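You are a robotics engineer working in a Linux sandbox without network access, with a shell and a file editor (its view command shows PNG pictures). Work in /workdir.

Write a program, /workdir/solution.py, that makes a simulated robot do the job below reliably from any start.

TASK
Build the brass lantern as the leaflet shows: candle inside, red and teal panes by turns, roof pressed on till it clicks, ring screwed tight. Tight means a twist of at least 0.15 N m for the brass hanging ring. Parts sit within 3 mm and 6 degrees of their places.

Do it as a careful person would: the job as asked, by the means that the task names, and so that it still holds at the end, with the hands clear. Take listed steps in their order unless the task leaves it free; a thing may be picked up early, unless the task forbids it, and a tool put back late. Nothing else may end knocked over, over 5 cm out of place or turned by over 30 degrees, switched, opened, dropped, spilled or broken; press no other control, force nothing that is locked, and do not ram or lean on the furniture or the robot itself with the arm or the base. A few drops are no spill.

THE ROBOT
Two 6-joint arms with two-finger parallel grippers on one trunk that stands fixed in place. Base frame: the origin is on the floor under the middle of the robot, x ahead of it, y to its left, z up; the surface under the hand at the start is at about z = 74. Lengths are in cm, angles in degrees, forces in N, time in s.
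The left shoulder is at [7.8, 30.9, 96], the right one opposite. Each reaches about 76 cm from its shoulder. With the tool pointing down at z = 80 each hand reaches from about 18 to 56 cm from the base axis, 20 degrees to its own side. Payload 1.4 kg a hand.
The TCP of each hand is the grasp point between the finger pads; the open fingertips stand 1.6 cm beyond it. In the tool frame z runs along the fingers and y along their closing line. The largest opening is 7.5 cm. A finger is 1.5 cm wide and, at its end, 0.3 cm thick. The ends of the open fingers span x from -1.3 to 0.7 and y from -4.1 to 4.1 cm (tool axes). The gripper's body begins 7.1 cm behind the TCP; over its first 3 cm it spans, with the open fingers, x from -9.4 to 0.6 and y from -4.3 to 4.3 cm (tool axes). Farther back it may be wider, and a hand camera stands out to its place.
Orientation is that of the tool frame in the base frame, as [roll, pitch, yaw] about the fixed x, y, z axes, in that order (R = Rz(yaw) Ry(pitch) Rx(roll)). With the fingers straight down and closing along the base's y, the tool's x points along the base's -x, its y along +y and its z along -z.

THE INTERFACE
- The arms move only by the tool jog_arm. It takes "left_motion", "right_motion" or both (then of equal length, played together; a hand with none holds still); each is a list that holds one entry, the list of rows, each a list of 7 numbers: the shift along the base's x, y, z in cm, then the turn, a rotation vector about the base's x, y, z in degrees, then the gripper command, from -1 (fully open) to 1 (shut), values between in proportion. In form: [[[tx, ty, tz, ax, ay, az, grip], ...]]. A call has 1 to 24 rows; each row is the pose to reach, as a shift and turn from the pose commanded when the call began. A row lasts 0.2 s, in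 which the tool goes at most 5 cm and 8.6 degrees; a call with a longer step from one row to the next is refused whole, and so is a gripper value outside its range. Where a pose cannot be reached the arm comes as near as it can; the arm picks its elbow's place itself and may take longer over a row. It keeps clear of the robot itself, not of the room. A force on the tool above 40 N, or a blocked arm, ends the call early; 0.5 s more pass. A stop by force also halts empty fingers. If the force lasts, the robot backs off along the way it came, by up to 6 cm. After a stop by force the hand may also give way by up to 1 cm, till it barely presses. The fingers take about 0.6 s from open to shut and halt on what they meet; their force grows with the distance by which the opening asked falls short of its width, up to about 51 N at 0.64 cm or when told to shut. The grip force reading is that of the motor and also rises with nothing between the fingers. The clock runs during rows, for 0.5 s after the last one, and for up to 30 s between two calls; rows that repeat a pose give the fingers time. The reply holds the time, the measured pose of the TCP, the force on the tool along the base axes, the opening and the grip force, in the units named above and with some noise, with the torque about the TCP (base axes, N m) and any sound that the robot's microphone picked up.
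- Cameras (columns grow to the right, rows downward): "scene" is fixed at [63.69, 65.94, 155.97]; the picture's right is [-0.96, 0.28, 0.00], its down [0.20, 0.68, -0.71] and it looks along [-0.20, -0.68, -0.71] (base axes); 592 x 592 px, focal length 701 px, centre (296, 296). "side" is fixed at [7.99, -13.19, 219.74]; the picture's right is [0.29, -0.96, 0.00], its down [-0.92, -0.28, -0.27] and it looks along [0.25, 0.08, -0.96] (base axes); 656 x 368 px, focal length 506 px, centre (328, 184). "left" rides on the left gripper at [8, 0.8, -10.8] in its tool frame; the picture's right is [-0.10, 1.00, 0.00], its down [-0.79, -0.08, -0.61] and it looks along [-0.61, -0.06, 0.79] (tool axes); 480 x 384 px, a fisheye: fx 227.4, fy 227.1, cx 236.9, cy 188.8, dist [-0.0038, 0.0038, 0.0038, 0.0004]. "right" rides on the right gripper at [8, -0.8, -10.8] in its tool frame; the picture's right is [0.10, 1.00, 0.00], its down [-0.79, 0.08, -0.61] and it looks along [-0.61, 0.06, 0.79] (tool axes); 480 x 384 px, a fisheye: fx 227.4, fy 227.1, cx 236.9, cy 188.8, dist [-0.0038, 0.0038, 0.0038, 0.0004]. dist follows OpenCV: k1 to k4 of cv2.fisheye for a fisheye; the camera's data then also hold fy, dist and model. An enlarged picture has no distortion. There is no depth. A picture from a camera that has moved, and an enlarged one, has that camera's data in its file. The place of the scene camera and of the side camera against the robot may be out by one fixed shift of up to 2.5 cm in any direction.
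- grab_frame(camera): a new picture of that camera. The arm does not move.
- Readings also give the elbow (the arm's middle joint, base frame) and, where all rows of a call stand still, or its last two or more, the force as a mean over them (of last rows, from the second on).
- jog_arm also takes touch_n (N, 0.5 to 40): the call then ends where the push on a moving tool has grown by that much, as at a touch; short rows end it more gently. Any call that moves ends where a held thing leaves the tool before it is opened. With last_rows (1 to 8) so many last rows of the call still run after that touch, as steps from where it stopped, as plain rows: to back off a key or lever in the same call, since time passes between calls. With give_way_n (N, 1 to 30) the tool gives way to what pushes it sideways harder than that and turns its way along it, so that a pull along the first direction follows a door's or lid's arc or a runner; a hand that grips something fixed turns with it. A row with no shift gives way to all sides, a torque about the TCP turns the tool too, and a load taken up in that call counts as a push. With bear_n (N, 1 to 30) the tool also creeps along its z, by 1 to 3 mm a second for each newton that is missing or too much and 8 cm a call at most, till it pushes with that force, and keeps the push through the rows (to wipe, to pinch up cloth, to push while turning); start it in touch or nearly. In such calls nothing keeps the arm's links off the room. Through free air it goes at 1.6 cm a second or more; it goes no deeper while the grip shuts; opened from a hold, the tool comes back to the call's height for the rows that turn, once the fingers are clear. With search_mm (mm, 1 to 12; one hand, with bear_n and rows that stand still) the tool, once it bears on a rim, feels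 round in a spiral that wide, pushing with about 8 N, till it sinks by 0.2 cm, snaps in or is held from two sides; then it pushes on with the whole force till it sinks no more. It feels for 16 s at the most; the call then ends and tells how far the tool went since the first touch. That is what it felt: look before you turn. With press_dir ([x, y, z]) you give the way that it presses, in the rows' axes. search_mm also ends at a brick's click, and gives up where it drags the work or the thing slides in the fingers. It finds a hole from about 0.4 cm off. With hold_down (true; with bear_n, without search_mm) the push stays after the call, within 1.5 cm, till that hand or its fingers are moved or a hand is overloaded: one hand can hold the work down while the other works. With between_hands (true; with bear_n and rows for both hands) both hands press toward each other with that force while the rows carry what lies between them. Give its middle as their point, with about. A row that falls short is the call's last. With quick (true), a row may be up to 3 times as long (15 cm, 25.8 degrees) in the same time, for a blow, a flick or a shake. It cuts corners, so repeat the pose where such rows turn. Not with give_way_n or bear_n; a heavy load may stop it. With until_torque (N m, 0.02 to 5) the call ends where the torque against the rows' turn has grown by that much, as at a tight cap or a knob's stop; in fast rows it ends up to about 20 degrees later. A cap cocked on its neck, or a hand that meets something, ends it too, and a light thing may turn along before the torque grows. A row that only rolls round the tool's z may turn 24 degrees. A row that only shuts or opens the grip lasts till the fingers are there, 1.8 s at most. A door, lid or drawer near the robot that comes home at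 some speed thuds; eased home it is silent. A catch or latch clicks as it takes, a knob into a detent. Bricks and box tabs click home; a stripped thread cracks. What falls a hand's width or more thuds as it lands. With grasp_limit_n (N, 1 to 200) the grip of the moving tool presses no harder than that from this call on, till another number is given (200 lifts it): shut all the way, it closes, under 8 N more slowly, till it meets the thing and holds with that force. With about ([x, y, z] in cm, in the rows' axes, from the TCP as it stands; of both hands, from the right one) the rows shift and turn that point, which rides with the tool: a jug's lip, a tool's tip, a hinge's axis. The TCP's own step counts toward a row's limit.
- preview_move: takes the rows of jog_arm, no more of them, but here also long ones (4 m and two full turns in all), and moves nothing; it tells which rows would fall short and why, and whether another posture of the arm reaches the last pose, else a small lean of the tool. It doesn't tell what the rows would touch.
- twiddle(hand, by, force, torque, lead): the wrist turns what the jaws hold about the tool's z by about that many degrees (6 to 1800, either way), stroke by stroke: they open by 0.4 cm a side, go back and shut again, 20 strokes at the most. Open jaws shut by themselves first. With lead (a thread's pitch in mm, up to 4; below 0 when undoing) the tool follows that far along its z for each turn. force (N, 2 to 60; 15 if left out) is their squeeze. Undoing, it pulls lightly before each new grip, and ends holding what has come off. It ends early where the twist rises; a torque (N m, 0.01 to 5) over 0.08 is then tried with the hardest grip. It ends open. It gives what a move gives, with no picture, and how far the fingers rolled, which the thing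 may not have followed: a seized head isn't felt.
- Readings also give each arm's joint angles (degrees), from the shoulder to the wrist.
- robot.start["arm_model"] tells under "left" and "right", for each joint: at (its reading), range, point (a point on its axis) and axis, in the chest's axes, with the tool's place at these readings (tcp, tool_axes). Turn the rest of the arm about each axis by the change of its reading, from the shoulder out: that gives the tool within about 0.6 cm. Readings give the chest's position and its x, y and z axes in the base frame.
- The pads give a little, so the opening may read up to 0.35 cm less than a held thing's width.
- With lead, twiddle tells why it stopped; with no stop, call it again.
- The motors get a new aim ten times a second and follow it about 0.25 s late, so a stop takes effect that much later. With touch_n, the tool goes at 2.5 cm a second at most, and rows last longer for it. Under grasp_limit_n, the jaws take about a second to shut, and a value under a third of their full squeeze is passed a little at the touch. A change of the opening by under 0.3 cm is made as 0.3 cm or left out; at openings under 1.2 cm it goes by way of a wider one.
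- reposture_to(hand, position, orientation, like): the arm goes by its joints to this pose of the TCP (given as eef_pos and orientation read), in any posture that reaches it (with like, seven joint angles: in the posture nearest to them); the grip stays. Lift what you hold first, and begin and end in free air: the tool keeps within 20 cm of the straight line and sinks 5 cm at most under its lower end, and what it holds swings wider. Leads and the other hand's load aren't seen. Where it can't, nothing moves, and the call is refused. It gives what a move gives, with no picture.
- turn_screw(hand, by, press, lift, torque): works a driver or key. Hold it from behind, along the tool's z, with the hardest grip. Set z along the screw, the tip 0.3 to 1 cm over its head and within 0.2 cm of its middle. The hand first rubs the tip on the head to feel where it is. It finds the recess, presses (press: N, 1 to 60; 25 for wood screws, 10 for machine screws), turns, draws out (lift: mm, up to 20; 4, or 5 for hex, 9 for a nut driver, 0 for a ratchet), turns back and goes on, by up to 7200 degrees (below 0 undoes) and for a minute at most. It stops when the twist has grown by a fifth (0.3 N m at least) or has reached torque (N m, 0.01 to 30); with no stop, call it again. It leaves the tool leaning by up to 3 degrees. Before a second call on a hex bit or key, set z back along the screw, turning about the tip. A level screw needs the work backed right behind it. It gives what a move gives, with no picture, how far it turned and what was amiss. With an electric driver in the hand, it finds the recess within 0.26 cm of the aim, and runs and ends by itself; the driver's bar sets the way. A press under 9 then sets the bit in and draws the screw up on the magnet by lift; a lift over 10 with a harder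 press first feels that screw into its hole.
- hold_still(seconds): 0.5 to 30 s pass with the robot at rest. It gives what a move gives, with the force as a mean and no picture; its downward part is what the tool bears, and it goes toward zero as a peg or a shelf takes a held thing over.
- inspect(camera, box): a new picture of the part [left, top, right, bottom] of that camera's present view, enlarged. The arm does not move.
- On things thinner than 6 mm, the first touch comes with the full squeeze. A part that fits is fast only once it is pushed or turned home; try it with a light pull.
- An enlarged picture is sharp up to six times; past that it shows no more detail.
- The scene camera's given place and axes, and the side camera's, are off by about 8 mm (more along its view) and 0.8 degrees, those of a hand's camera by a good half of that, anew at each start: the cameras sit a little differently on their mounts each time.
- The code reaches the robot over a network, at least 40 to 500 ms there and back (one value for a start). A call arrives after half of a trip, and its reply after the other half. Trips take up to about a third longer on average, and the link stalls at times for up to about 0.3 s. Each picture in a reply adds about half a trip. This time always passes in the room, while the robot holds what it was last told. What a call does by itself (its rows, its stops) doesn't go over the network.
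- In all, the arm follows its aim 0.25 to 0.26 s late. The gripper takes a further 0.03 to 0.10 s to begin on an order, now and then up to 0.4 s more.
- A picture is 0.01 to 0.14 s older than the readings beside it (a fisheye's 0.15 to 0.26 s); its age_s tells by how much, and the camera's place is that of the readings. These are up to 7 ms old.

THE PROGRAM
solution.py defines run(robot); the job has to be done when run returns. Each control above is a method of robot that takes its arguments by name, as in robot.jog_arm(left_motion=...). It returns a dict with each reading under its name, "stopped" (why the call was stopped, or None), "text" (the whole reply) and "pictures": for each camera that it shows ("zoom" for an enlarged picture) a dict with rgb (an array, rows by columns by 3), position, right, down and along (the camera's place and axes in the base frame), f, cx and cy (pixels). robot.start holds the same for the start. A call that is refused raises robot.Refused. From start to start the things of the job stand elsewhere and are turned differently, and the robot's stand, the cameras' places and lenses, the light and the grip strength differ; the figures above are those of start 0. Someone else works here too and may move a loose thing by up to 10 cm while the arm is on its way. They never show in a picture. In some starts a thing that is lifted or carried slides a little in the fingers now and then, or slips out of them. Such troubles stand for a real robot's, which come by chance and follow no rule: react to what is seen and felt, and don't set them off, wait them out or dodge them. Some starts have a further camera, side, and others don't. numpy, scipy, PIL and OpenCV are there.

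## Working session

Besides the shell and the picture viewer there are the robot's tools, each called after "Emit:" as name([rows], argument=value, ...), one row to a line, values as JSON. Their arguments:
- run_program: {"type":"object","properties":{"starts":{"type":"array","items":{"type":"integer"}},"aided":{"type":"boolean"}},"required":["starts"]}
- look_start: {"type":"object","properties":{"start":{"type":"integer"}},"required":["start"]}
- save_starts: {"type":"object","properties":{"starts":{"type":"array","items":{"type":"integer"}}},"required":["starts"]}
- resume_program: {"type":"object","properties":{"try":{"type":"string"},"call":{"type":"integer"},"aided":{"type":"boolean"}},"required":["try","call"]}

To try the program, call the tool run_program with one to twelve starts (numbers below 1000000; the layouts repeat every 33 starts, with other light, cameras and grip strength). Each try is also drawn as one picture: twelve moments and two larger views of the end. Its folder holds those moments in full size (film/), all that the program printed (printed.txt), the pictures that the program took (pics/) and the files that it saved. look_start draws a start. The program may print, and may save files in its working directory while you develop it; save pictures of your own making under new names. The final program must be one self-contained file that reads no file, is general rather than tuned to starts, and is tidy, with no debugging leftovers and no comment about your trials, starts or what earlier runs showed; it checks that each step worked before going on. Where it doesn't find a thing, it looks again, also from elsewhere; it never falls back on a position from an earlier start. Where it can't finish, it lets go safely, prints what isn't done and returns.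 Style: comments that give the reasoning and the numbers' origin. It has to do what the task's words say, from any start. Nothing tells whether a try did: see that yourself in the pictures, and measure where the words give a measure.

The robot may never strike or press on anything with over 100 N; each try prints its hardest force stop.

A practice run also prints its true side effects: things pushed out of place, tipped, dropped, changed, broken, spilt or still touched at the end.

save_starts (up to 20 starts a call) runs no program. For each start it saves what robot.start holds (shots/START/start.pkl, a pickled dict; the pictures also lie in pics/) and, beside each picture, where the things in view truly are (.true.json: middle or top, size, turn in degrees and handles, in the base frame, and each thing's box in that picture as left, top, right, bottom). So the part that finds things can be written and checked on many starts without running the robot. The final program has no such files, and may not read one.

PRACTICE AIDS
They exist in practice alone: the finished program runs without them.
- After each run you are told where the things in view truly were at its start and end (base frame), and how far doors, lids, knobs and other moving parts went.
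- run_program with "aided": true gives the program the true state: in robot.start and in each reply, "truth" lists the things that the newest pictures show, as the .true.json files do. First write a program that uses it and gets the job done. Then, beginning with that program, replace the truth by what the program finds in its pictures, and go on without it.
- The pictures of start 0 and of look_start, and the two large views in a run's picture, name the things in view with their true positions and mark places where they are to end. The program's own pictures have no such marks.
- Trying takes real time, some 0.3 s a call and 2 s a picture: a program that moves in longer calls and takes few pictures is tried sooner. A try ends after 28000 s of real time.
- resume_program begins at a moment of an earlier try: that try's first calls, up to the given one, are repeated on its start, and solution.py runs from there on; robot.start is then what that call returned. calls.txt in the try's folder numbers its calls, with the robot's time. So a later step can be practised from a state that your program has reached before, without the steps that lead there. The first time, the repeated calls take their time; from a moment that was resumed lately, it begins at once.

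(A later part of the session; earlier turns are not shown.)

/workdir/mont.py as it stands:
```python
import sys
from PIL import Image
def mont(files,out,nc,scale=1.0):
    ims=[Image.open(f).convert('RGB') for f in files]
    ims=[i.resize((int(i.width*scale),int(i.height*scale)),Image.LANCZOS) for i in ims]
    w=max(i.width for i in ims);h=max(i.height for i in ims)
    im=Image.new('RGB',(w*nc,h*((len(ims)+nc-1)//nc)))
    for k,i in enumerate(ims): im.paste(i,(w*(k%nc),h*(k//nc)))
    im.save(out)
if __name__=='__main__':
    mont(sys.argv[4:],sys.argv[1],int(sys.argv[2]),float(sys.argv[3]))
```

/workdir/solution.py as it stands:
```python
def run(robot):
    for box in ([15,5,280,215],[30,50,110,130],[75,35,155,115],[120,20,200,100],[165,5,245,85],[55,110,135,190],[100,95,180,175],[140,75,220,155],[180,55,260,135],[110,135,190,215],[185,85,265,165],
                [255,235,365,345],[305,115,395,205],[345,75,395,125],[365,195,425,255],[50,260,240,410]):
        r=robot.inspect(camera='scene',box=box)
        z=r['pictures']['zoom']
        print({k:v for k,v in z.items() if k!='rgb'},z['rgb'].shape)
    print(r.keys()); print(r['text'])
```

```bash
cd /workdir; cat > dev/kin.py <<'E'
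import numpy as np
import cv2
from scipy.spatial.transform import Rotation

def rot(v):
    return cv2.Rodrigues(np.radians(np.asarray(v, float)))[0]
def rotvec(R):
    return np.degrees(Rotation.from_matrix(R).as_rotvec())
def pose(p=(0, 0, 0), R=None):
    T = np.eye(4); T[:3, 3] = p
    if R is not None: T[:3, :3] = R
    return T
inv = np.linalg.inv
norm = np.linalg.norm
SIDE = {'left': -1, 'right': 1}
UPPER, FORE, FORE_BEND = 26.4, np.hypot(24.5, 6.0), np.degrees(np.arctan2(6.0, 24.5))
TOOL0 = np.array([[0, 0, 1.], [0, 1, 0], [-1, 0, 0]])
LOW = np.array([-148, -88, 2, -88, 2, -118.]); HIGH = np.array([173, 118, 175, 88, 178, 118.])
def base_of(hand): return np.array([6.0, -30.0 * SIDE[hand], 96.0])
def fk(hand, q):
    s = SIDE[hand]
    R = rot([0, 0, s * q[0]]); p = base_of(hand) + R @ [2, 0, 0]
    R = R @ rot([0, q[1], 0]); p = p + R @ [0, 0, UPPER]
    R = R @ rot([0, q[2] - 90, 0]); p = p + R @ [24.5, 0, 6]
    R = R @ rot([0, q[3], 0]); p = p + R @ [7.4, 0, 0]
    R = R @ rot([0, 0, -s * (q[4] - 90)]) @ rot([s * q[5], 0, 0]); p = p + R @ [16.63, 0, -4.4]
    return pose(p, R @ TOOL0)
def ik(hand, T):
    s = SIDE[hand]
    w = T[:3, 3] - 4.4 * T[:3, 0] - 16.63 * T[:3, 2] - base_of(hand)
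    yaw = np.degrees(np.arctan2(w[1], w[0]))
    R = rot([0, 0, -yaw]) @ T[:3, :3] @ TOOL0.T
    pitch = np.degrees(np.arctan2(-R[2, 0], R[0, 0]))
    swing = np.degrees(np.arcsin(np.clip(R[1, 0], -1, 1)))
    roll = np.degrees(np.arctan2(-R[1, 2], R[1, 1]))
    r = np.hypot(w[0], w[1]) - 2 - 7.4 * np.cos(np.radians(pitch))
    z = w[2] + 7.4 * np.sin(np.radians(pitch))
    c = (r * r + z * z - UPPER ** 2 - FORE ** 2) / (2 * UPPER * FORE)
    if abs(c) > 1: return None
    bend = np.arccos(c)
    q2 = np.degrees(np.arctan2(r, z) - np.arctan2(FORE * np.sin(bend), UPPER + FORE * c))
    q3 = np.degrees(bend) + FORE_BEND
    return np.array([s * yaw, q2, q3, pitch - q2 - q3 + 90, 90 - s * swing, s * roll])
def tool(p, heading, tilt):
    return pose(p, rot([0, 0, heading]) @ rot([0, 90 - tilt, 0]) @ TOOL0)
def read_pose(r, hand):
    return pose(r[hand + '_eef_pos'], Rotation.from_euler('xyz', r[hand + '_orientation'], degrees=True).as_matrix())
def read_q(r,hand): return np.delete(np.array(r[hand+'_joint angles']),2)
E
cat > dev/e1.py <<'E'
import time,pickle
np.set_printoptions(precision=2,suppress=True,linewidth=200)
def run(robot):
    cmd={h:read_pose(robot.start,h) for h in SIDE}
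    log=[]
    def go(h,T,grip=-1,**kw):
        C=cmd[h]; d=T[:3,3]-C[:3,3]; a=rotvec(T[:3,:3]@C[:3,:3].T)
        n=int(max(norm(d)/3,norm(a)/7))+1
        rows=[[*(d*k/n),*(a*k/n),grip] for k in range(1,n+1)]
        t=time.time()
        r=robot.jog_arm(**{h+'_motion':[np.array(rows).tolist()]},**kw)
        cmd[h]=T
        M=read_pose(r,h)
        print(round(time.time()-t,2),r['time_s'],r['stopped'],'perr',M[:3,3]-T[:3,3],'qerr',ik(h,M)-ik(h,T),'q',ik(h,M),'F',r[h+'_force'],list(r['pictures']))
        return r
    h='right'
    print(ik(h,cmd[h]),read_q(robot.start,h))
    T=tool([40,0,94],40,35)
    r=go(h,T); print(r['text'])
    print(robot.preview_move(right_motion=[[[30,0,0,0,0,0,-1]]])['text'])
    print(robot.preview_move(right_motion=[[[0,0,0,0,0,0,-1]]])['text'])
    t=time.time();r=robot.grab_frame(camera=h);print(time.time()-t,r['text'],{k:v for k,v in r['pictures'][h].items() if k!='rgb'})
    for box in ([0,0,480,384],[120,0,360,192],[160,60,320,188],[200,20,280,180]):
        t=time.time();r=robot.inspect(camera=h,box=box);z=r['pictures']['zoom'];print(time.time()-t,r['text'],{k:v for k,v in z.items() if k!='rgb'},z['rgb'].shape)
    r=robot.hold_still(seconds=2);print(read_pose(r,h)[:3,3]-T[:3,3])
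    for ax in ([-.64,.77,0],[.77,.64,0],[0,0,1]):
        print('axis',ax)
        for s in (.2,.4,.6,.8,1.0,1.4,1.2,1.0,.8,.6,.4,.2,0):
            go(h,pose(np.array(ax)*s)@T)
E
cat dev/kin.py dev/e1.py > solution.py
```

```text
(no output)
```

Emit:
run_program(starts=[8], aided=true)

```text
start 8: the program ran to its end; ended at 40 s after 48 calls; force stops 0; side effects: none; picture: runs/003_start8/film.png
truly, at the start (base frame, cm): brass lantern frame middle [44.2, 5.0, 79.6], turned 110.0 degrees; short battery candle middle [30.9, -11.1, 78.3], turned 29.0 degrees; red glass pane middle [43.8, 44.4, 79.4], turned -115.0 degrees; teal glass pane middle [52.9, 40.2, 79.4], turned -115.0 degrees; red glass pane middle [40.5, 37.1, 79.4], turned -115.0 degrees; teal glass pane middle [49.6, 33.0, 79.4], turned -115.0 degrees; red glass pane middle [37.1, 29.9, 79.4], turned -115.0 degrees; teal glass pane middle [46.2, 25.7, 79.4], turned -115.0 degrees; red glass bead middle [32.9, -20.4, 75.2], turned -17.0 degrees; brass lantern roof middle [49.1, -23.8, 79.3], turned 133.0 degrees; brass hanging ring middle [46.3, -41.5, 76.6], turned 27.0 degrees; pane rack middle [45.0, 35.0, 75.1], turned -115.0 degrees
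truly, at the end (base frame, cm): brass lantern frame middle [44.2, 5.0, 79.6], turned 110.0 degrees; short battery candle middle [30.9, -11.1, 78.3], turned 29.0 degrees; red glass pane middle [43.8, 44.4, 79.4], turned -115.0 degrees; teal glass pane middle [52.9, 40.2, 79.4], turned -115.0 degrees; red glass pane middle [40.5, 37.1, 79.4], turned -115.0 degrees; teal glass pane middle [49.6, 33.0, 79.4], turned -115.0 degrees; red glass pane middle [37.1, 29.9, 79.4], turned -115.0 degrees; teal glass pane middle [46.2, 25.7, 79.4], turned -115.0 degrees; red glass bead middle [32.9, -20.4, 75.2], turned -17.0 degrees; brass lantern roof middle [49.1, -23.8, 79.3], turned 133.0 degrees; brass hanging ring middle [46.3, -41.5, 76.6], turned 27.0 degrees; lantern leaflet middle [70.3, 15.2, 87.3], turned -88.0 degrees; pane rack middle [45.0, 35.0, 75.1], turned -115.0 degrees
34 91.08  1.57] F [0.3, 1.8, 0.5] []
0.61 26.5 None perr [-0.12  0.1  -0.16] qerr [ 0.23  0.31 -0.22  0.31  0.18  0.28] q [41.84 20.18 94.23 31.01 91.1   1.6 ] F [0.5, 0.5, 1.4] []
0.6 27.3 None perr [-0.03  0.07 -0.24] qerr [ 0.11  0.54 -0.39  0.35  0.11  0.19] q [41.73 19.98 94.65 30.89 91.04  1.51] F [1.8, 1.6, 0.2] []
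0.61 28.2 None perr [-0.    0.09 -0.29] qerr [ 0.11  0.71 -0.53  0.43  0.1   0.18] q [41.74 19.71 95.09 30.81 91.04  1.52] F [2.8, 0.9, 0.6] []
0.6 29.0 None perr [ 0.02  0.01 -0.21] qerr [ 0.01  0.59 -0.56  0.57  0.11  0.19] q [41.65 19.16 95.64 30.81 91.05  1.53] F [3.6, 3.5, 1.0] []
axis [0, 0, 1]
0.62 29.8 None perr [-0.02  0.02 -0.31] qerr [ 0.05  0.51 -0.17  0.16  0.07  0.13] q [41.69 19.   95.68 30.84 91.01  1.47] F [0.8, 1.2, 0.1] []
0.63 30.7 None perr [-0.09 -0.01 -0.52] qerr [ 0.08  0.59  0.13 -0.01  0.09  0.16] q [41.72 19.   95.62 31.1  91.03  1.5 ] F [-0.1, 0.0, 0.4] []
1.21 31.5 None perr [-0.1   0.06 -0.59] qerr [ 0.17  0.62  0.29 -0.3   0.14  0.23] q [41.81 18.95 95.42 31.24 91.08  1.57] F [0.8, 0.1, -1.5] []
0.66 32.3 None perr [-0.08  0.03 -0.5 ] qerr [ 0.12  0.49  0.3  -0.28  0.11  0.19] q [41.76 18.75 95.06 31.7  91.05  1.53] F [-1.3, -0.8, -1.8] []
0.65 33.2 None perr [-0.11  0.05 -0.41] qerr [ 0.17  0.43  0.17 -0.09  0.14  0.23] q [41.81 18.62 94.56 32.33 91.08  1.57] F [-1.6, -2.0, -0.6] []
0.66 34.0 None perr [-0.01  0.05 -0.35] qerr [ 0.07  0.56 -0.15  0.09  0.09  0.15] q [41.71 18.63 93.5  33.39 91.03  1.49] F [0.3, -0.3, -0.2] []
0.64 34.8 None perr [ 0.01  0.07 -0.15] qerr [ 0.08  0.48 -0.46  0.38  0.09  0.15] q [41.71 18.61 93.56 33.24 91.03  1.49] F [1.9, 1.6, -0.2] []
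0.67 35.6 None perr [ 0.04  0.04 -0.18] qerr [ 0.03  0.42 -0.27  0.15  0.12  0.19] q [41.67 18.61 94.13 32.57 91.06  1.54] F [0.5, 0.4, -0.2] []
0.6 36.5 None perr [ 0.03  0.04 -0.1 ] qerr [ 0.04  0.38 -0.4   0.32  0.13  0.2 ] q [41.68 18.64 94.37 32.31 91.07  1.54] F [0.6, 0.8, 1.3] []
1.23 37.3 None perr [-0.01  0.06 -0.06] qerr [ 0.09  0.33 -0.42  0.4   0.1   0.16] q [41.72 18.66 94.71 31.94 91.04  1.5 ] F [3.3, 2.2, 0.7] []
0.7 38.1 None perr [0.03 0.02 0.06] qerr [ 0.02  0.21 -0.5   0.49  0.12  0.18] q [41.66 18.62 94.99 31.61 91.06  1.53] F [0.5, 0.6, -0.1] []
0.64 39.0 None perr [0.06 0.02 0.06] qerr [-0.01  0.18 -0.42  0.34  0.11  0.16] q [41.63 18.67 95.42 31.02 91.05  1.5 ] F [0.7, 0.4, 1.3] []
0.56 39.8 None perr [0.04 0.07 0.14] qerr [ 0.05  0.11 -0.47  0.36  0.09  0.12] q [41.69 18.68 95.73 30.6  91.03  1.47] F [0.2, 0.2, 1.6] []
```

```bash
cd /workdir; R=$(ls -d runs/* | tail -1); cat $R/printed.txt; ls $R/pics; python3 mont.py /tmp/m.png 3 1 $(ls $R/pics/*.png | grep -v 000_ | head -6)
```

```text
[-23.1    5.69  94.51  79.49  90.74 -23.  ] [-23.1   5.7  94.5  79.5  90.8 -23. ]
2.55 3.6 None perr [-0.17 -0.26  0.13] qerr [-0.19 -0.47  0.21  0.56 -0.19  0.18] q [41.45 18.1  96.41 30.8  90.75  1.52] F [-3.0, -4.1, -0.7] []
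time_s: 3.6
left_eef_pos: [22.6, 50.11, 99.83]
left_orientation: [178.9, 0.2, 180.0]
left_force: [-1.2, -0.5, 0.5]
left_ft_torque: [0.02, 0.03, -0.03]
left_opening: 7.52
left_finger_force: 0.0
left_joint angles: [-43.4, 3.3, 0.0, 97.0, 78.8, 90.7, -43.4]
left_elbow: [8.49, 32.41, 122.4]
right_eef_pos: [39.83, -0.26, 94.13]
right_orientation: [179.7, 34.7, -140.4]
right_force: [-3.0, -4.1, -0.7]
right_ft_torque: [-0.02, 0.02, -0.05]
right_opening: 7.52
right_finger_force: 0.0
right_joint angles: [41.5, 18.1, 0.0, 96.3, 30.9, 90.8, 1.6]
right_elbow: [13.6, -23.2, 121.11]
right joints allow a turn about the tool's z of: [120.0, -120.0]
chest position: [0.0, -0.02, 96.01]
chest axes: [[1.0, 0.0, 0.0], [0.0, 1.0, 0.0], [0.0, 0.0, 1.0]]
right hand would fall short: row 1 (row 1: the arm can't take that pose from this posture; short by 12.6 cm and 0.0 degrees; no clear posture reaches the last pose from here)
every row is in reach
1.4278144836425781 taken {'position': array([30.57, -8.98, 98.56]), 'right': array([-0.7 ,  0.71, -0.05]), 'down': array([0.18, 0.25, 0.95]), 'along': array([ 0.69,  0.65, -0.3 ]), 'f': 227.4, 'cx': 236.9, 'cy': 188.8, 'fy': 227.1, 'dist': array([-0.,  0.,  0.,  0.]), 'model': 'fisheye', 'age_s': 0.218}
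1.090463399887085 0.49 times; it has an f, cx and cy of its own {'position': array([30.57, -8.98, 98.56]), 'right': array([-0.7 ,  0.71, -0.05]), 'down': array([0.18, 0.25, 0.95]), 'along': array([ 0.69,  0.65, -0.3 ]), 'f': 111.9, 'cx': 239.8, 'cy': 239.8, 'age_s': 0.228} (480, 480, 3)
1.154331922531128 1.32 times; it has an f, cx and cy of its own {'position': array([30.57, -8.98, 98.56]), 'right': array([-0.7 ,  0.71, -0.05]), 'down': array([0.18, 0.25, 0.95]), 'along': array([ 0.69,  0.65, -0.3 ]), 'f': 299.6, 'cx': 231.7, 'cy': 428.1, 'age_s': 0.219} (480, 480, 3)
1.0388658046722412 2.54 times; it has an f, cx and cy of its own {'position': array([30.57, -8.98, 98.56]), 'right': array([-0.7 ,  0.71, -0.05]), 'down': array([0.18, 0.25, 0.95]), 'along': array([ 0.69,  0.65, -0.3 ]), 'f': 577.2, 'cx': 229.6, 'cy': 435.1, 'age_s': 0.209} (480, 480, 3)
0.9825823307037354 2.36 times; it has an f, cx and cy of its own {'position': array([30.57, -8.98, 98.56]), 'right': array([-0.7 ,  0.71, -0.05]), 'down': array([0.18, 0.25, 0.95]), 'along': array([ 0.69,  0.65, -0.3 ]), 'f': 536.0, 'cx': 230.4, 'cy': 500.6, 'age_s': 0.223} (480, 480, 3)
[-0.13 -0.24  0.18]
axis [-0.64, 0.77, 0]
1.08 8.3 None perr [-0.11 -0.25  0.22] qerr [-0.21 -0.48  0.06  0.62 -0.15  0.08] q [41.72 18.1  96.23 30.88 90.95  1.66] F [-1.4, -0.6, 1.3] []
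0.64 9.1 None perr [-0.17 -0.2   0.21] qerr [-0.13 -0.5   0.11  0.59 -0.28 -0.1 ] q [42.09 18.1  96.26 30.85 90.99  1.72] F [-1.1, -0.2, -0.3] []
0.59 9.9 None perr [-0.16 -0.23  0.2 ] qerr [-0.2  -0.52  0.16  0.55 -0.38 -0.24] q [42.31 18.1  96.28 30.83 91.06  1.82] F [-0.1, -1.4, 0.5] []
0.67 10.8 None perr [-0.12 -0.27  0.21] qerr [-0.27 -0.52  0.13  0.58 -0.42 -0.3 ] q [42.53 18.13 96.22 30.87 91.19  2.  ] F [-1.5, 0.1, -0.6] []
0.68 11.6 None perr [-0.13 -0.25  0.21] qerr [-0.23 -0.51  0.12  0.58 -0.34 -0.18] q [42.87 18.16 96.18 30.89 91.43  2.35] F [-0.5, -1.6, -0.3] []
0.69 12.4 None perr [-0.12 -0.24  0.22] qerr [-0.21 -0.57  0.22  0.44 -0.33 -0.17] q [43.46 18.16 96.19 30.79 91.78  2.84] F [-0.6, -1.0, -0.9] []
0.68 13.2 None perr [-0.13 -0.18  0.1 ] qerr [-0.14 -0.38  0.19  0.37 -0.23 -0.02] q [43.24 18.33 96.21 30.7  91.71  2.75] F [0.0, -1.1, -0.4] []
1.24 14.1 None perr [-0.23 -0.07  0.1 ] qerr [ 0.1  -0.36  0.17  0.39 -0.04  0.25] q [43.19 18.32 96.22 30.7  91.73  2.78] F [-0.6, -0.8, 0.6] []
0.66 14.9 None perr [-0.22 -0.1   0.1 ] qerr [ 0.11 -0.37  0.18  0.39  0.13  0.34] q [42.91 18.28 96.27 30.69 91.73  2.64] F [-0.6, -1.2, -0.4] []
0.67 15.7 None perr [-0.11 -0.06  0.18] qerr [ 0.04 -0.26 -0.12  0.47  0.09  0.28] q [42.55 18.37 96.01 30.75 91.53  2.34] F [-1.3, -1.5, -1.3] []
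0.66 16.6 None perr [-0.07 -0.04  0.15] qerr [ 0.03 -0.16 -0.18  0.44  0.09  0.28] q [42.25 18.45 95.97 30.7  91.36  2.09] F [-0.5, 0.1, 0.5] []
0.64 17.4 None perr [-0.04 -0.08  0.14] qerr [-0.01 -0.17 -0.14  0.41  0.17  0.24] q [41.92 18.42 96.03 30.67 91.27  1.82] F [0.4, -0.3, 0.3] []
0.65 18.2 None perr [-0.13  0.03  0.14] qerr [ 0.2  -0.14 -0.17  0.43  0.28  0.41] q [41.84 18.43 96.02 30.67 91.22  1.76] F [-0.7, -0.2, -0.3] []
axis [0.77, 0.64, 0]
0.64 19.0 None perr [-0.2  -0.04  0.14] qerr [ 0.2  -0.36  0.12  0.35  0.28  0.41] q [41.83 18.64 95.74 30.74 91.22  1.75] F [-4.3, -3.1, -1.2] []
1.19 19.9 None perr [-0.17 -0.15  0.  ] qerr [ 0.05 -0.32  0.36  0.17  0.19  0.29] q [41.66 19.11 95.39 30.71 91.12  1.61] F [-2.1, -1.8, -0.7] []
0.62 20.7 None perr [-0.13 -0.07  0.09] qerr [ 0.09 -0.35  0.27  0.09  0.22  0.32] q [41.7  19.51 94.72 30.78 91.15  1.64] F [-1.4, -0.6, 0.0] []
0.59 21.5 None perr [-0.22 -0.01  0.1 ] qerr [ 0.21 -0.48  0.47 -0.08  0.18  0.25] q [41.81 19.82 94.33 30.77 91.1   1.56] F [-3.6, -3.9, -1.2] []
0.63 22.4 None perr [-0.12 -0.03  0.17] qerr [ 0.11 -0.46  0.32 -0.05  0.19  0.25] q [41.7  20.28 93.58 30.96 91.1   1.56] F [-2.1, -1.8, -0.2] []
0.63 23.2 None perr [-0.11  0.06  0.16] qerr [ 0.19 -0.3   0.13 -0.02  0.17  0.23] q [41.76 21.31 92.18 31.33 91.07  1.52] F [-1.7, -0.9, -0.4] []
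0.62 24.0 None perr [0.04 0.16 0.17] qerr [ 0.15  0.07 -0.41  0.14  0.15  0.2 ] q [41.74 21.24 92.25 31.32 91.06  1.5 ] F [1.6, 0.0, -0.2] []
0.62 24.8 None perr [-0.06  0.05 -0.18] qerr [ 0.12  0.36 -0.24  0.29  0.12  0.19] q [41.71 21.09 93.02 31.3  91.03  1.49] F [1.3, 1.8, 0.0] []
1.17 25.7 None perr [-0.03  0.06 -0.1 ] qerr [ 0.11  0.39 -0.47  0.48  0.17  0.26] q [41.71 20.69 93.39 31.34 91.08  1.57] F [0.3, 1.8, 0.5] []
0.61 26.5 None perr [-0.12  0.1  -0.16] qerr [ 0.23  0.31 -0.22  0.31  0.18  0.28] q [41.84 20.18 94.23 31.01 91.1   1.6 ] F [0.5, 0.5, 1.4] []
0.6 27.3 None perr [-0.03  0.07 -0.24] qerr [ 0.11  0.54 -0.39  0.35  0.11  0.19] q [41.73 19.98 94.65 30.89 91.04  1.51] F [1.8, 1.6, 0.2] []
0.61 28.2 None perr [-0.    0.09 -0.29] qerr [ 0.11  0.71 -0.53  0.43  0.1   0.18] q [41.74 19.71 95.09 30.81 91.04  1.52] F [2.8, 0.9, 0.6] []
0.6 29.0 None perr [ 0.02  0.01 -0.21] qerr [ 0.01  0.59 -0.56  0.57  0.11  0.19] q [41.65 19.16 95.64 30.81 91.05  1.53] F [3.6, 3.5, 1.0] []
axis [0, 0, 1]
0.62 29.8 None perr [-0.02  0.02 -0.31] qerr [ 0.05  0.51 -0.17  0.16  0.07  0.13] q [41.69 19.   95.68 30.84 91.01  1.47] F [0.8, 1.2, 0.1] []
0.63 30.7 None perr [-0.09 -0.01 -0.52] qerr [ 0.08  0.59  0.13 -0.01  0.09  0.16] q [41.72 19.   95.62 31.1  91.03  1.5 ] F [-0.1, 0.0, 0.4] []
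1.21 31.5 None perr [-0.1   0.06 -0.59] qerr [ 0.17  0.62  0.29 -0.3   0.14  0.23] q [41.81 18.95 95.42 31.24 91.08  1.57] F [0.8, 0.1, -1.5] []
0.66 32.3 None perr [-0.08  0.03 -0.5 ] qerr [ 0.12  0.49  0.3  -0.28  0.11  0.19] q [41.76 18.75 95.06 31.7  91.05  1.53] F [-1.3, -0.8, -1.8] []
0.65 33.2 None perr [-0.11  0.05 -0.41] qerr [ 0.17  0.43  0.17 -0.09  0.14  0.23] q [41.81 18.62 94.56 32.33 91.08  1.57] F [-1.6, -2.0, -0.6] []
0.66 34.0 None perr [-0.01  0.05 -0.35] qerr [ 0.07  0.56 -0.15  0.09  0.09  0.15] q [41.71 18.63 93.5  33.39 91.03  1.49] F [0.3, -0.3, -0.2] []
0.64 34.8 None perr [ 0.01  0.07 -0.15] qerr [ 0.08  0.48 -0.46  0.38  0.09  0.15] q [41.71 18.61 93.56 33.24 91.03  1.49] F [1.9, 1.6, -0.2] []
0.67 35.6 None perr [ 0.04  0.04 -0.18] qerr [ 0.03  0.42 -0.27  0.15  0.12  0.19] q [41.67 18.61 94.13 32.57 91.06  1.54] F [0.5, 0.4, -0.2] []
0.6 36.5 None perr [ 0.03  0.04 -0.1 ] qerr [ 0.04  0.38 -0.4   0.32  0.13  0.2 ] q [41.68 18.64 94.37 32.31 91.07  1.54] F [0.6, 0.8, 1.3] []
1.23 37.3 None perr [-0.01  0.06 -0.06] qerr [ 0.09  0.33 -0.42  0.4   0.1   0.16] q [41.72 18.66 94.71 31.94 91.04  1.5 ] F [3.3, 2.2, 0.7] []
0.7 38.1 None perr [0.03 0.02 0.06] qerr [ 0.02  0.21 -0.5   0.49  0.12  0.18] q [41.66 18.62 94.99 31.61 91.06  1.53] F [0.5, 0.6, -0.1] []
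0.64 39.0 None perr [0.06 0.02 0.06] qerr [-0.01  0.18 -0.42  0.34  0.11  0.16] q [41.63 18.67 95.42 31.02 91.05  1.5 ] F [0.7, 0.4, 1.3] []
0.56 39.8 None perr [0.04 0.07 0.14] qerr [ 0.05  0.11 -0.47  0.36  0.09  0.12] q [41.69 18.68 95.73 30.6  91.03  1.47] F [0.2, 0.2, 1.6] []
000_left.json
000_left.png
000_right.json
000_right.png
000_scene.json
000_scene.png
000_side.json
000_side.png
004_right.json
004_right.png
005_zoom.json
005_zoom.png
006_zoom.json
006_zoom.png
007_zoom.json
007_zoom.png
008_zoom.json
008_zoom.png
```

View /tmp/m.png

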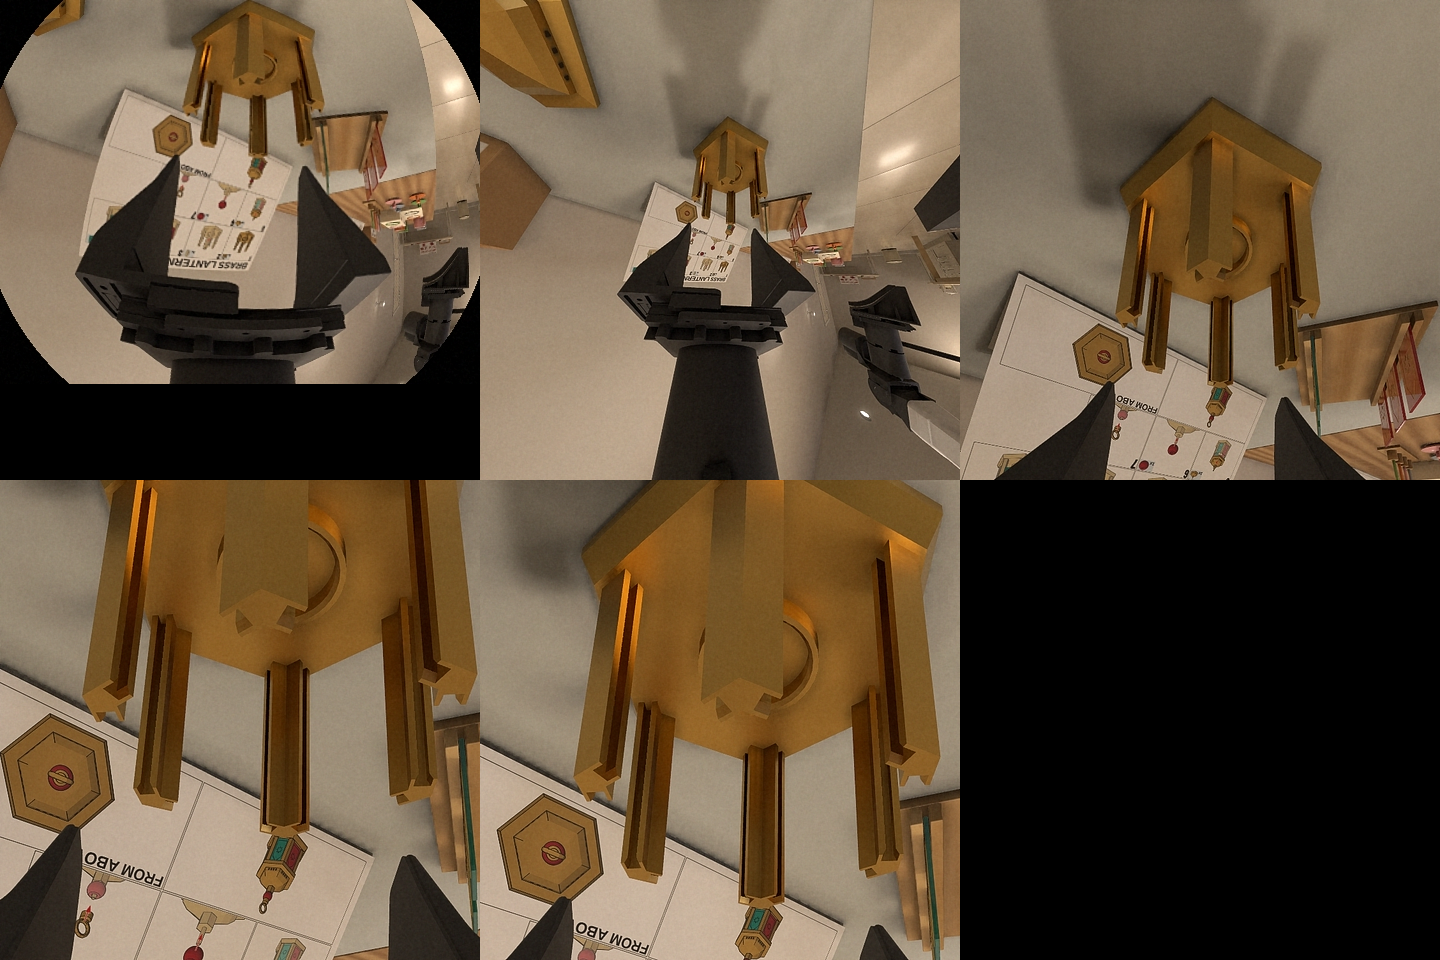

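```bash
cd /workdir; cat > dev/ex.py <<'E'
import time,pickle
np.set_printoptions(precision=2,suppress=True,linewidth=200)
def cam_pose(p): return pose(p['position'],Rotation.from_matrix(np.c_[p['right'],p['down'],p['along']]).as_matrix())
class X:
    def __init__(s,robot):
        s.robot=robot; s.r=robot.start
        s.cmd={h:read_pose(robot.start,h) for h in SIDE}
        s.g={h:-1 for h in SIDE}
        s.pic=robot.start['pictures']
        s.mount={h:inv(s.cmd[h])@cam_pose(s.pic[h]) for h in SIDE}
        s.log=[]
        s.truth={t['name']:t for t in robot.start.get('truth',[])}
    def go(s,h,T=None,grip=None,v=3,w=7,wait=0,**kw):
        if grip is not None: s.g[h]=grip
        if T is None: T=s.cmd[h]
        q0,q1=ik(h,s.cmd[h]),ik(h,T)
        if q1 is None or (q1<LOW).any() or (q1>HIGH).any(): print('unreach',T[:3,3],q1); return None
        C=s.cmd[h]; d=T[:3,3]-C[:3,3]; a=rotvec(T[:3,:3]@C[:3,:3].T)
        n=int(max(norm(d)/v,norm(a)/w))+1
        P=[pose(C[:3,3]+d*k/n,rot(a*k/n)@C[:3,:3]) for k in range(1,n+1)]+[T]*wait
        for i in range(0,len(P),24):
            C=s.cmd[h]
            rows=[[*(A[:3,3]-C[:3,3]),*rotvec(A[:3,:3]@C[:3,:3].T),s.g[h]] for A in P[i:i+24]]
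            s.r=s.robot.jog_arm(**{h+'_motion':[np.array(rows).tolist()]},**kw)
            s.cmd[h]=P[i:i+24][-1]
            if s.r['stopped']:
                print('STOP',s.r['stopped']); s.cmd[h]=read_pose(s.r,h); break
        return s.r
    def zoom(s,h,p,rad,tag=''):
        s.r=s.robot.hold_still(seconds=0.5)
        c=s.pic[h]
        C=read_pose(s.r,h)@s.mount[h] if h in SIDE else cam_pose(c)
        x=(inv(C)@[*p,1])[:3]
        if h in SIDE:
            u=x[:2]/norm(x[:2])*np.arctan2(norm(x[:2]),x[2])*c['f']+[c['cx'],c['cy']]
        else: u=x[:2]/x[2]*c['f']+[c['cx'],c['cy']]
        e=rad/norm(x)*c['f']; H,W=c['rgb'].shape[:2]
        box=np.clip([*(u-e),*(u+e)],0,[W,H,W,H]).round().astype(int).tolist()
        try: z=s.robot.inspect(camera=h,box=box)['pictures']['zoom']
        except s.robot.Refused as e: print('refused',e,box); return
        s.log.append(dict(tag=tag,cam=h,pic=z,r={k:v for k,v in s.r.items() if k!='pictures'},cmd=dict(s.cmd)))
    def save(s): pickle.dump((s.robot.start,s.log),open('log.pkl','wb'))
E
cat > dev/e2.py <<'E'
def run(robot):
    x=X(robot); h='right'
    F=np.array([38.6,-7,79.6])
    x.go(h,tool([34,-14,96],30,0))
    for ang,hd in ((248,30),(188,38)):
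        P=F+rot([0,0,ang])@[6.6,0,5.7]
        T=tool(P+rot([0,0,hd])@[8,0.8,4.5],hd,0)
        x.go(h,T); x.zoom(h,P,1.8,'post'); x.zoom(h,F,7,'frame')
    x.go(h,tool([34,-14,96],30,20))
    for name,dist,z,tilt,rad in (('brass lantern roof',6,92,30,7),('brass lantern roof',11,82,35,7),('red glass bead',3,80,30,2.6),('red glass bead',-5,82,0,2.6),('brass hanging ring',3,82,25,3.2),('brass hanging ring',-3,84,0,3.2),('short battery candle',4,87,15,5),('short battery candle',-3,87,0,4)):
        P=np.array(x.truth[name]['centre']); d=P-base_of(h); hd=np.degrees(np.arctan2(d[1],d[0]))
        T=tool([*(P[:2]-d[:2]/norm(d[:2])*dist),z],hd,tilt)
        U=T.copy();U[2,3]=92
        x.go(h,U);x.go(h,T);x.zoom(h,P,rad,name)
        if 'roof' in name: x.zoom(h,P+[0,0,3],3.2,'stud')
        x.go(h,U)
    for cam in ('scene','side'):
        for name,rad in (('brass lantern frame',11),('brass lantern roof',11),('pane rack',16)):
            if cam=='scene' or 'roof' not in name: x.zoom(cam,x.truth[name]['centre'],rad,name)
    # the right gripper from the left camera
    x.go(h,tool([36,-14,98],0,20),grip=1)
    x.go('left',tool([30,15,100],-60,45))
    x.zoom('left',[35,-14,103],12,'grip'); x.zoom('left',[36,-14,99],5,'grip')
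    x.go(h,tool([36,-14,98],100,0),grip=0.4)
    x.zoom('left',[35,-14,103],12,'grip'); x.zoom('left',[36,-14,99],5,'grip')
    x.save()
E
cat dev/kin.py dev/ex.py dev/e2.py > solution.py
```

```text
(no output)
```

Emit:
run_program(starts=[10], aided=true)

```text
start 10: the program ran to its end; ended at 91 s after 75 calls; force stops 0; side effects: none; picture: runs/004_start10/film.png
truly, at the start (base frame, cm): brass lantern frame middle [38.6, -7.0, 79.6], turned -52.0 degrees; short battery candle middle [35.7, -25.5, 78.3], turned -128.0 degrees; red glass pane middle [51.6, 29.5, 79.4], turned -116.0 degrees; teal glass pane middle [60.6, 25.1, 79.4], turned -116.0 degrees; red glass pane middle [48.1, 22.3, 79.4], turned -116.0 degrees; teal glass pane middle [57.1, 17.9, 79.4], turned -116.0 degrees; red glass pane middle [44.6, 15.1, 79.4], turned -116.0 degrees; teal glass pane middle [53.6, 10.7, 79.4], turned -116.0 degrees; red glass bead middle [42.1, -53.3, 75.2], turned 28.0 degrees; brass lantern roof middle [55.4, -37.5, 79.3], turned -72.0 degrees; brass hanging ring middle [35.2, -38.5, 76.6], turned -115.0 degrees; green china spoon middle [48.9, 73.2, 80.3], turned -90.0 degrees; fox lid middle [28.0, 77.0, 75.8], turned -84.0 degrees; bunny lid middle [39.0, 77.0, 76.2], turned -102.0 degrees; pane rack middle [52.6, 20.1, 75.1], turned -116.0 degrees; orange china spoon middle [48.9, 78.4, 80.3], turned -90.0 degrees
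truly, at the end (base frame, cm): brass lantern frame middle [38.6, -7.0, 79.6], turned -52.0 degrees; short battery candle middle [35.7, -25.5, 78.3], turned -128.0 degrees; red glass pane middle [51.6, 29.5, 79.4], turned -116.0 degrees; teal glass pane middle [60.6, 25.1, 79.4], turned -116.0 degrees; red glass pane middle [48.1, 22.3, 79.4], turned -116.0 degrees; teal glass pane middle [57.1, 17.9, 79.4], turned -116.0 degrees; red glass pane middle [44.6, 15.1, 79.4], turned -116.0 degrees; teal glass pane middle [53.6, 10.7, 79.4], turned -116.0 degrees; red glass bead middle [42.1, -53.3, 75.2], turned 28.0 degrees; brass lantern roof middle [55.4, -37.5, 79.3], turned -72.0 degrees; brass hanging ring middle [35.2, -38.5, 76.6], turned -115.0 degrees; pane rack middle [52.6, 20.1, 75.1], turned -116.0 degrees; lantern leaflet middle [76.4, -4.5, 87.3], turned -90.0 degrees
unreach [ 46.3  -56.01  92.  ] None
unreach [ 46.3  -56.01  92.  ] None
```

```bash
cd /workdir; R=$(ls -d runs/* | tail -1); python3 -c "
import pickle,numpy as np
from PIL import Image
s,L=pickle.load(open('$R/log.pkl','rb'))
print([(i,l['tag']) for i,l in enumerate(L)])
L=[l for l in L if l['cam'] in('left','right')]
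im=Image.new('RGB',(400*5,400*4))
for k,l in enumerate(L): im.paste(Image.fromarray(l['pic']['rgb'][::-1,::-1]).resize((400,400),Image.LANCZOS),(400*(k%5),400*(k//5)))
im.save('/tmp/m.png')"
```

```text
[(0, 'post'), (1, 'frame'), (2, 'post'), (3, 'frame'), (4, 'brass lantern roof'), (5, 'stud'), (6, 'brass lantern roof'), (7, 'stud'), (8, 'red glass bead'), (9, 'red glass bead'), (10, 'brass hanging ring'), (11, 'brass hanging ring'), (12, 'short battery candle'), (13, 'short battery candle'), (14, 'brass lantern frame'), (15, 'brass lantern roof'), (16, 'pane rack'), (17, 'brass lantern frame'), (18, 'pane rack'), (19, 'grip'), (20, 'grip'), (21, 'grip'), (22, 'grip')]
```

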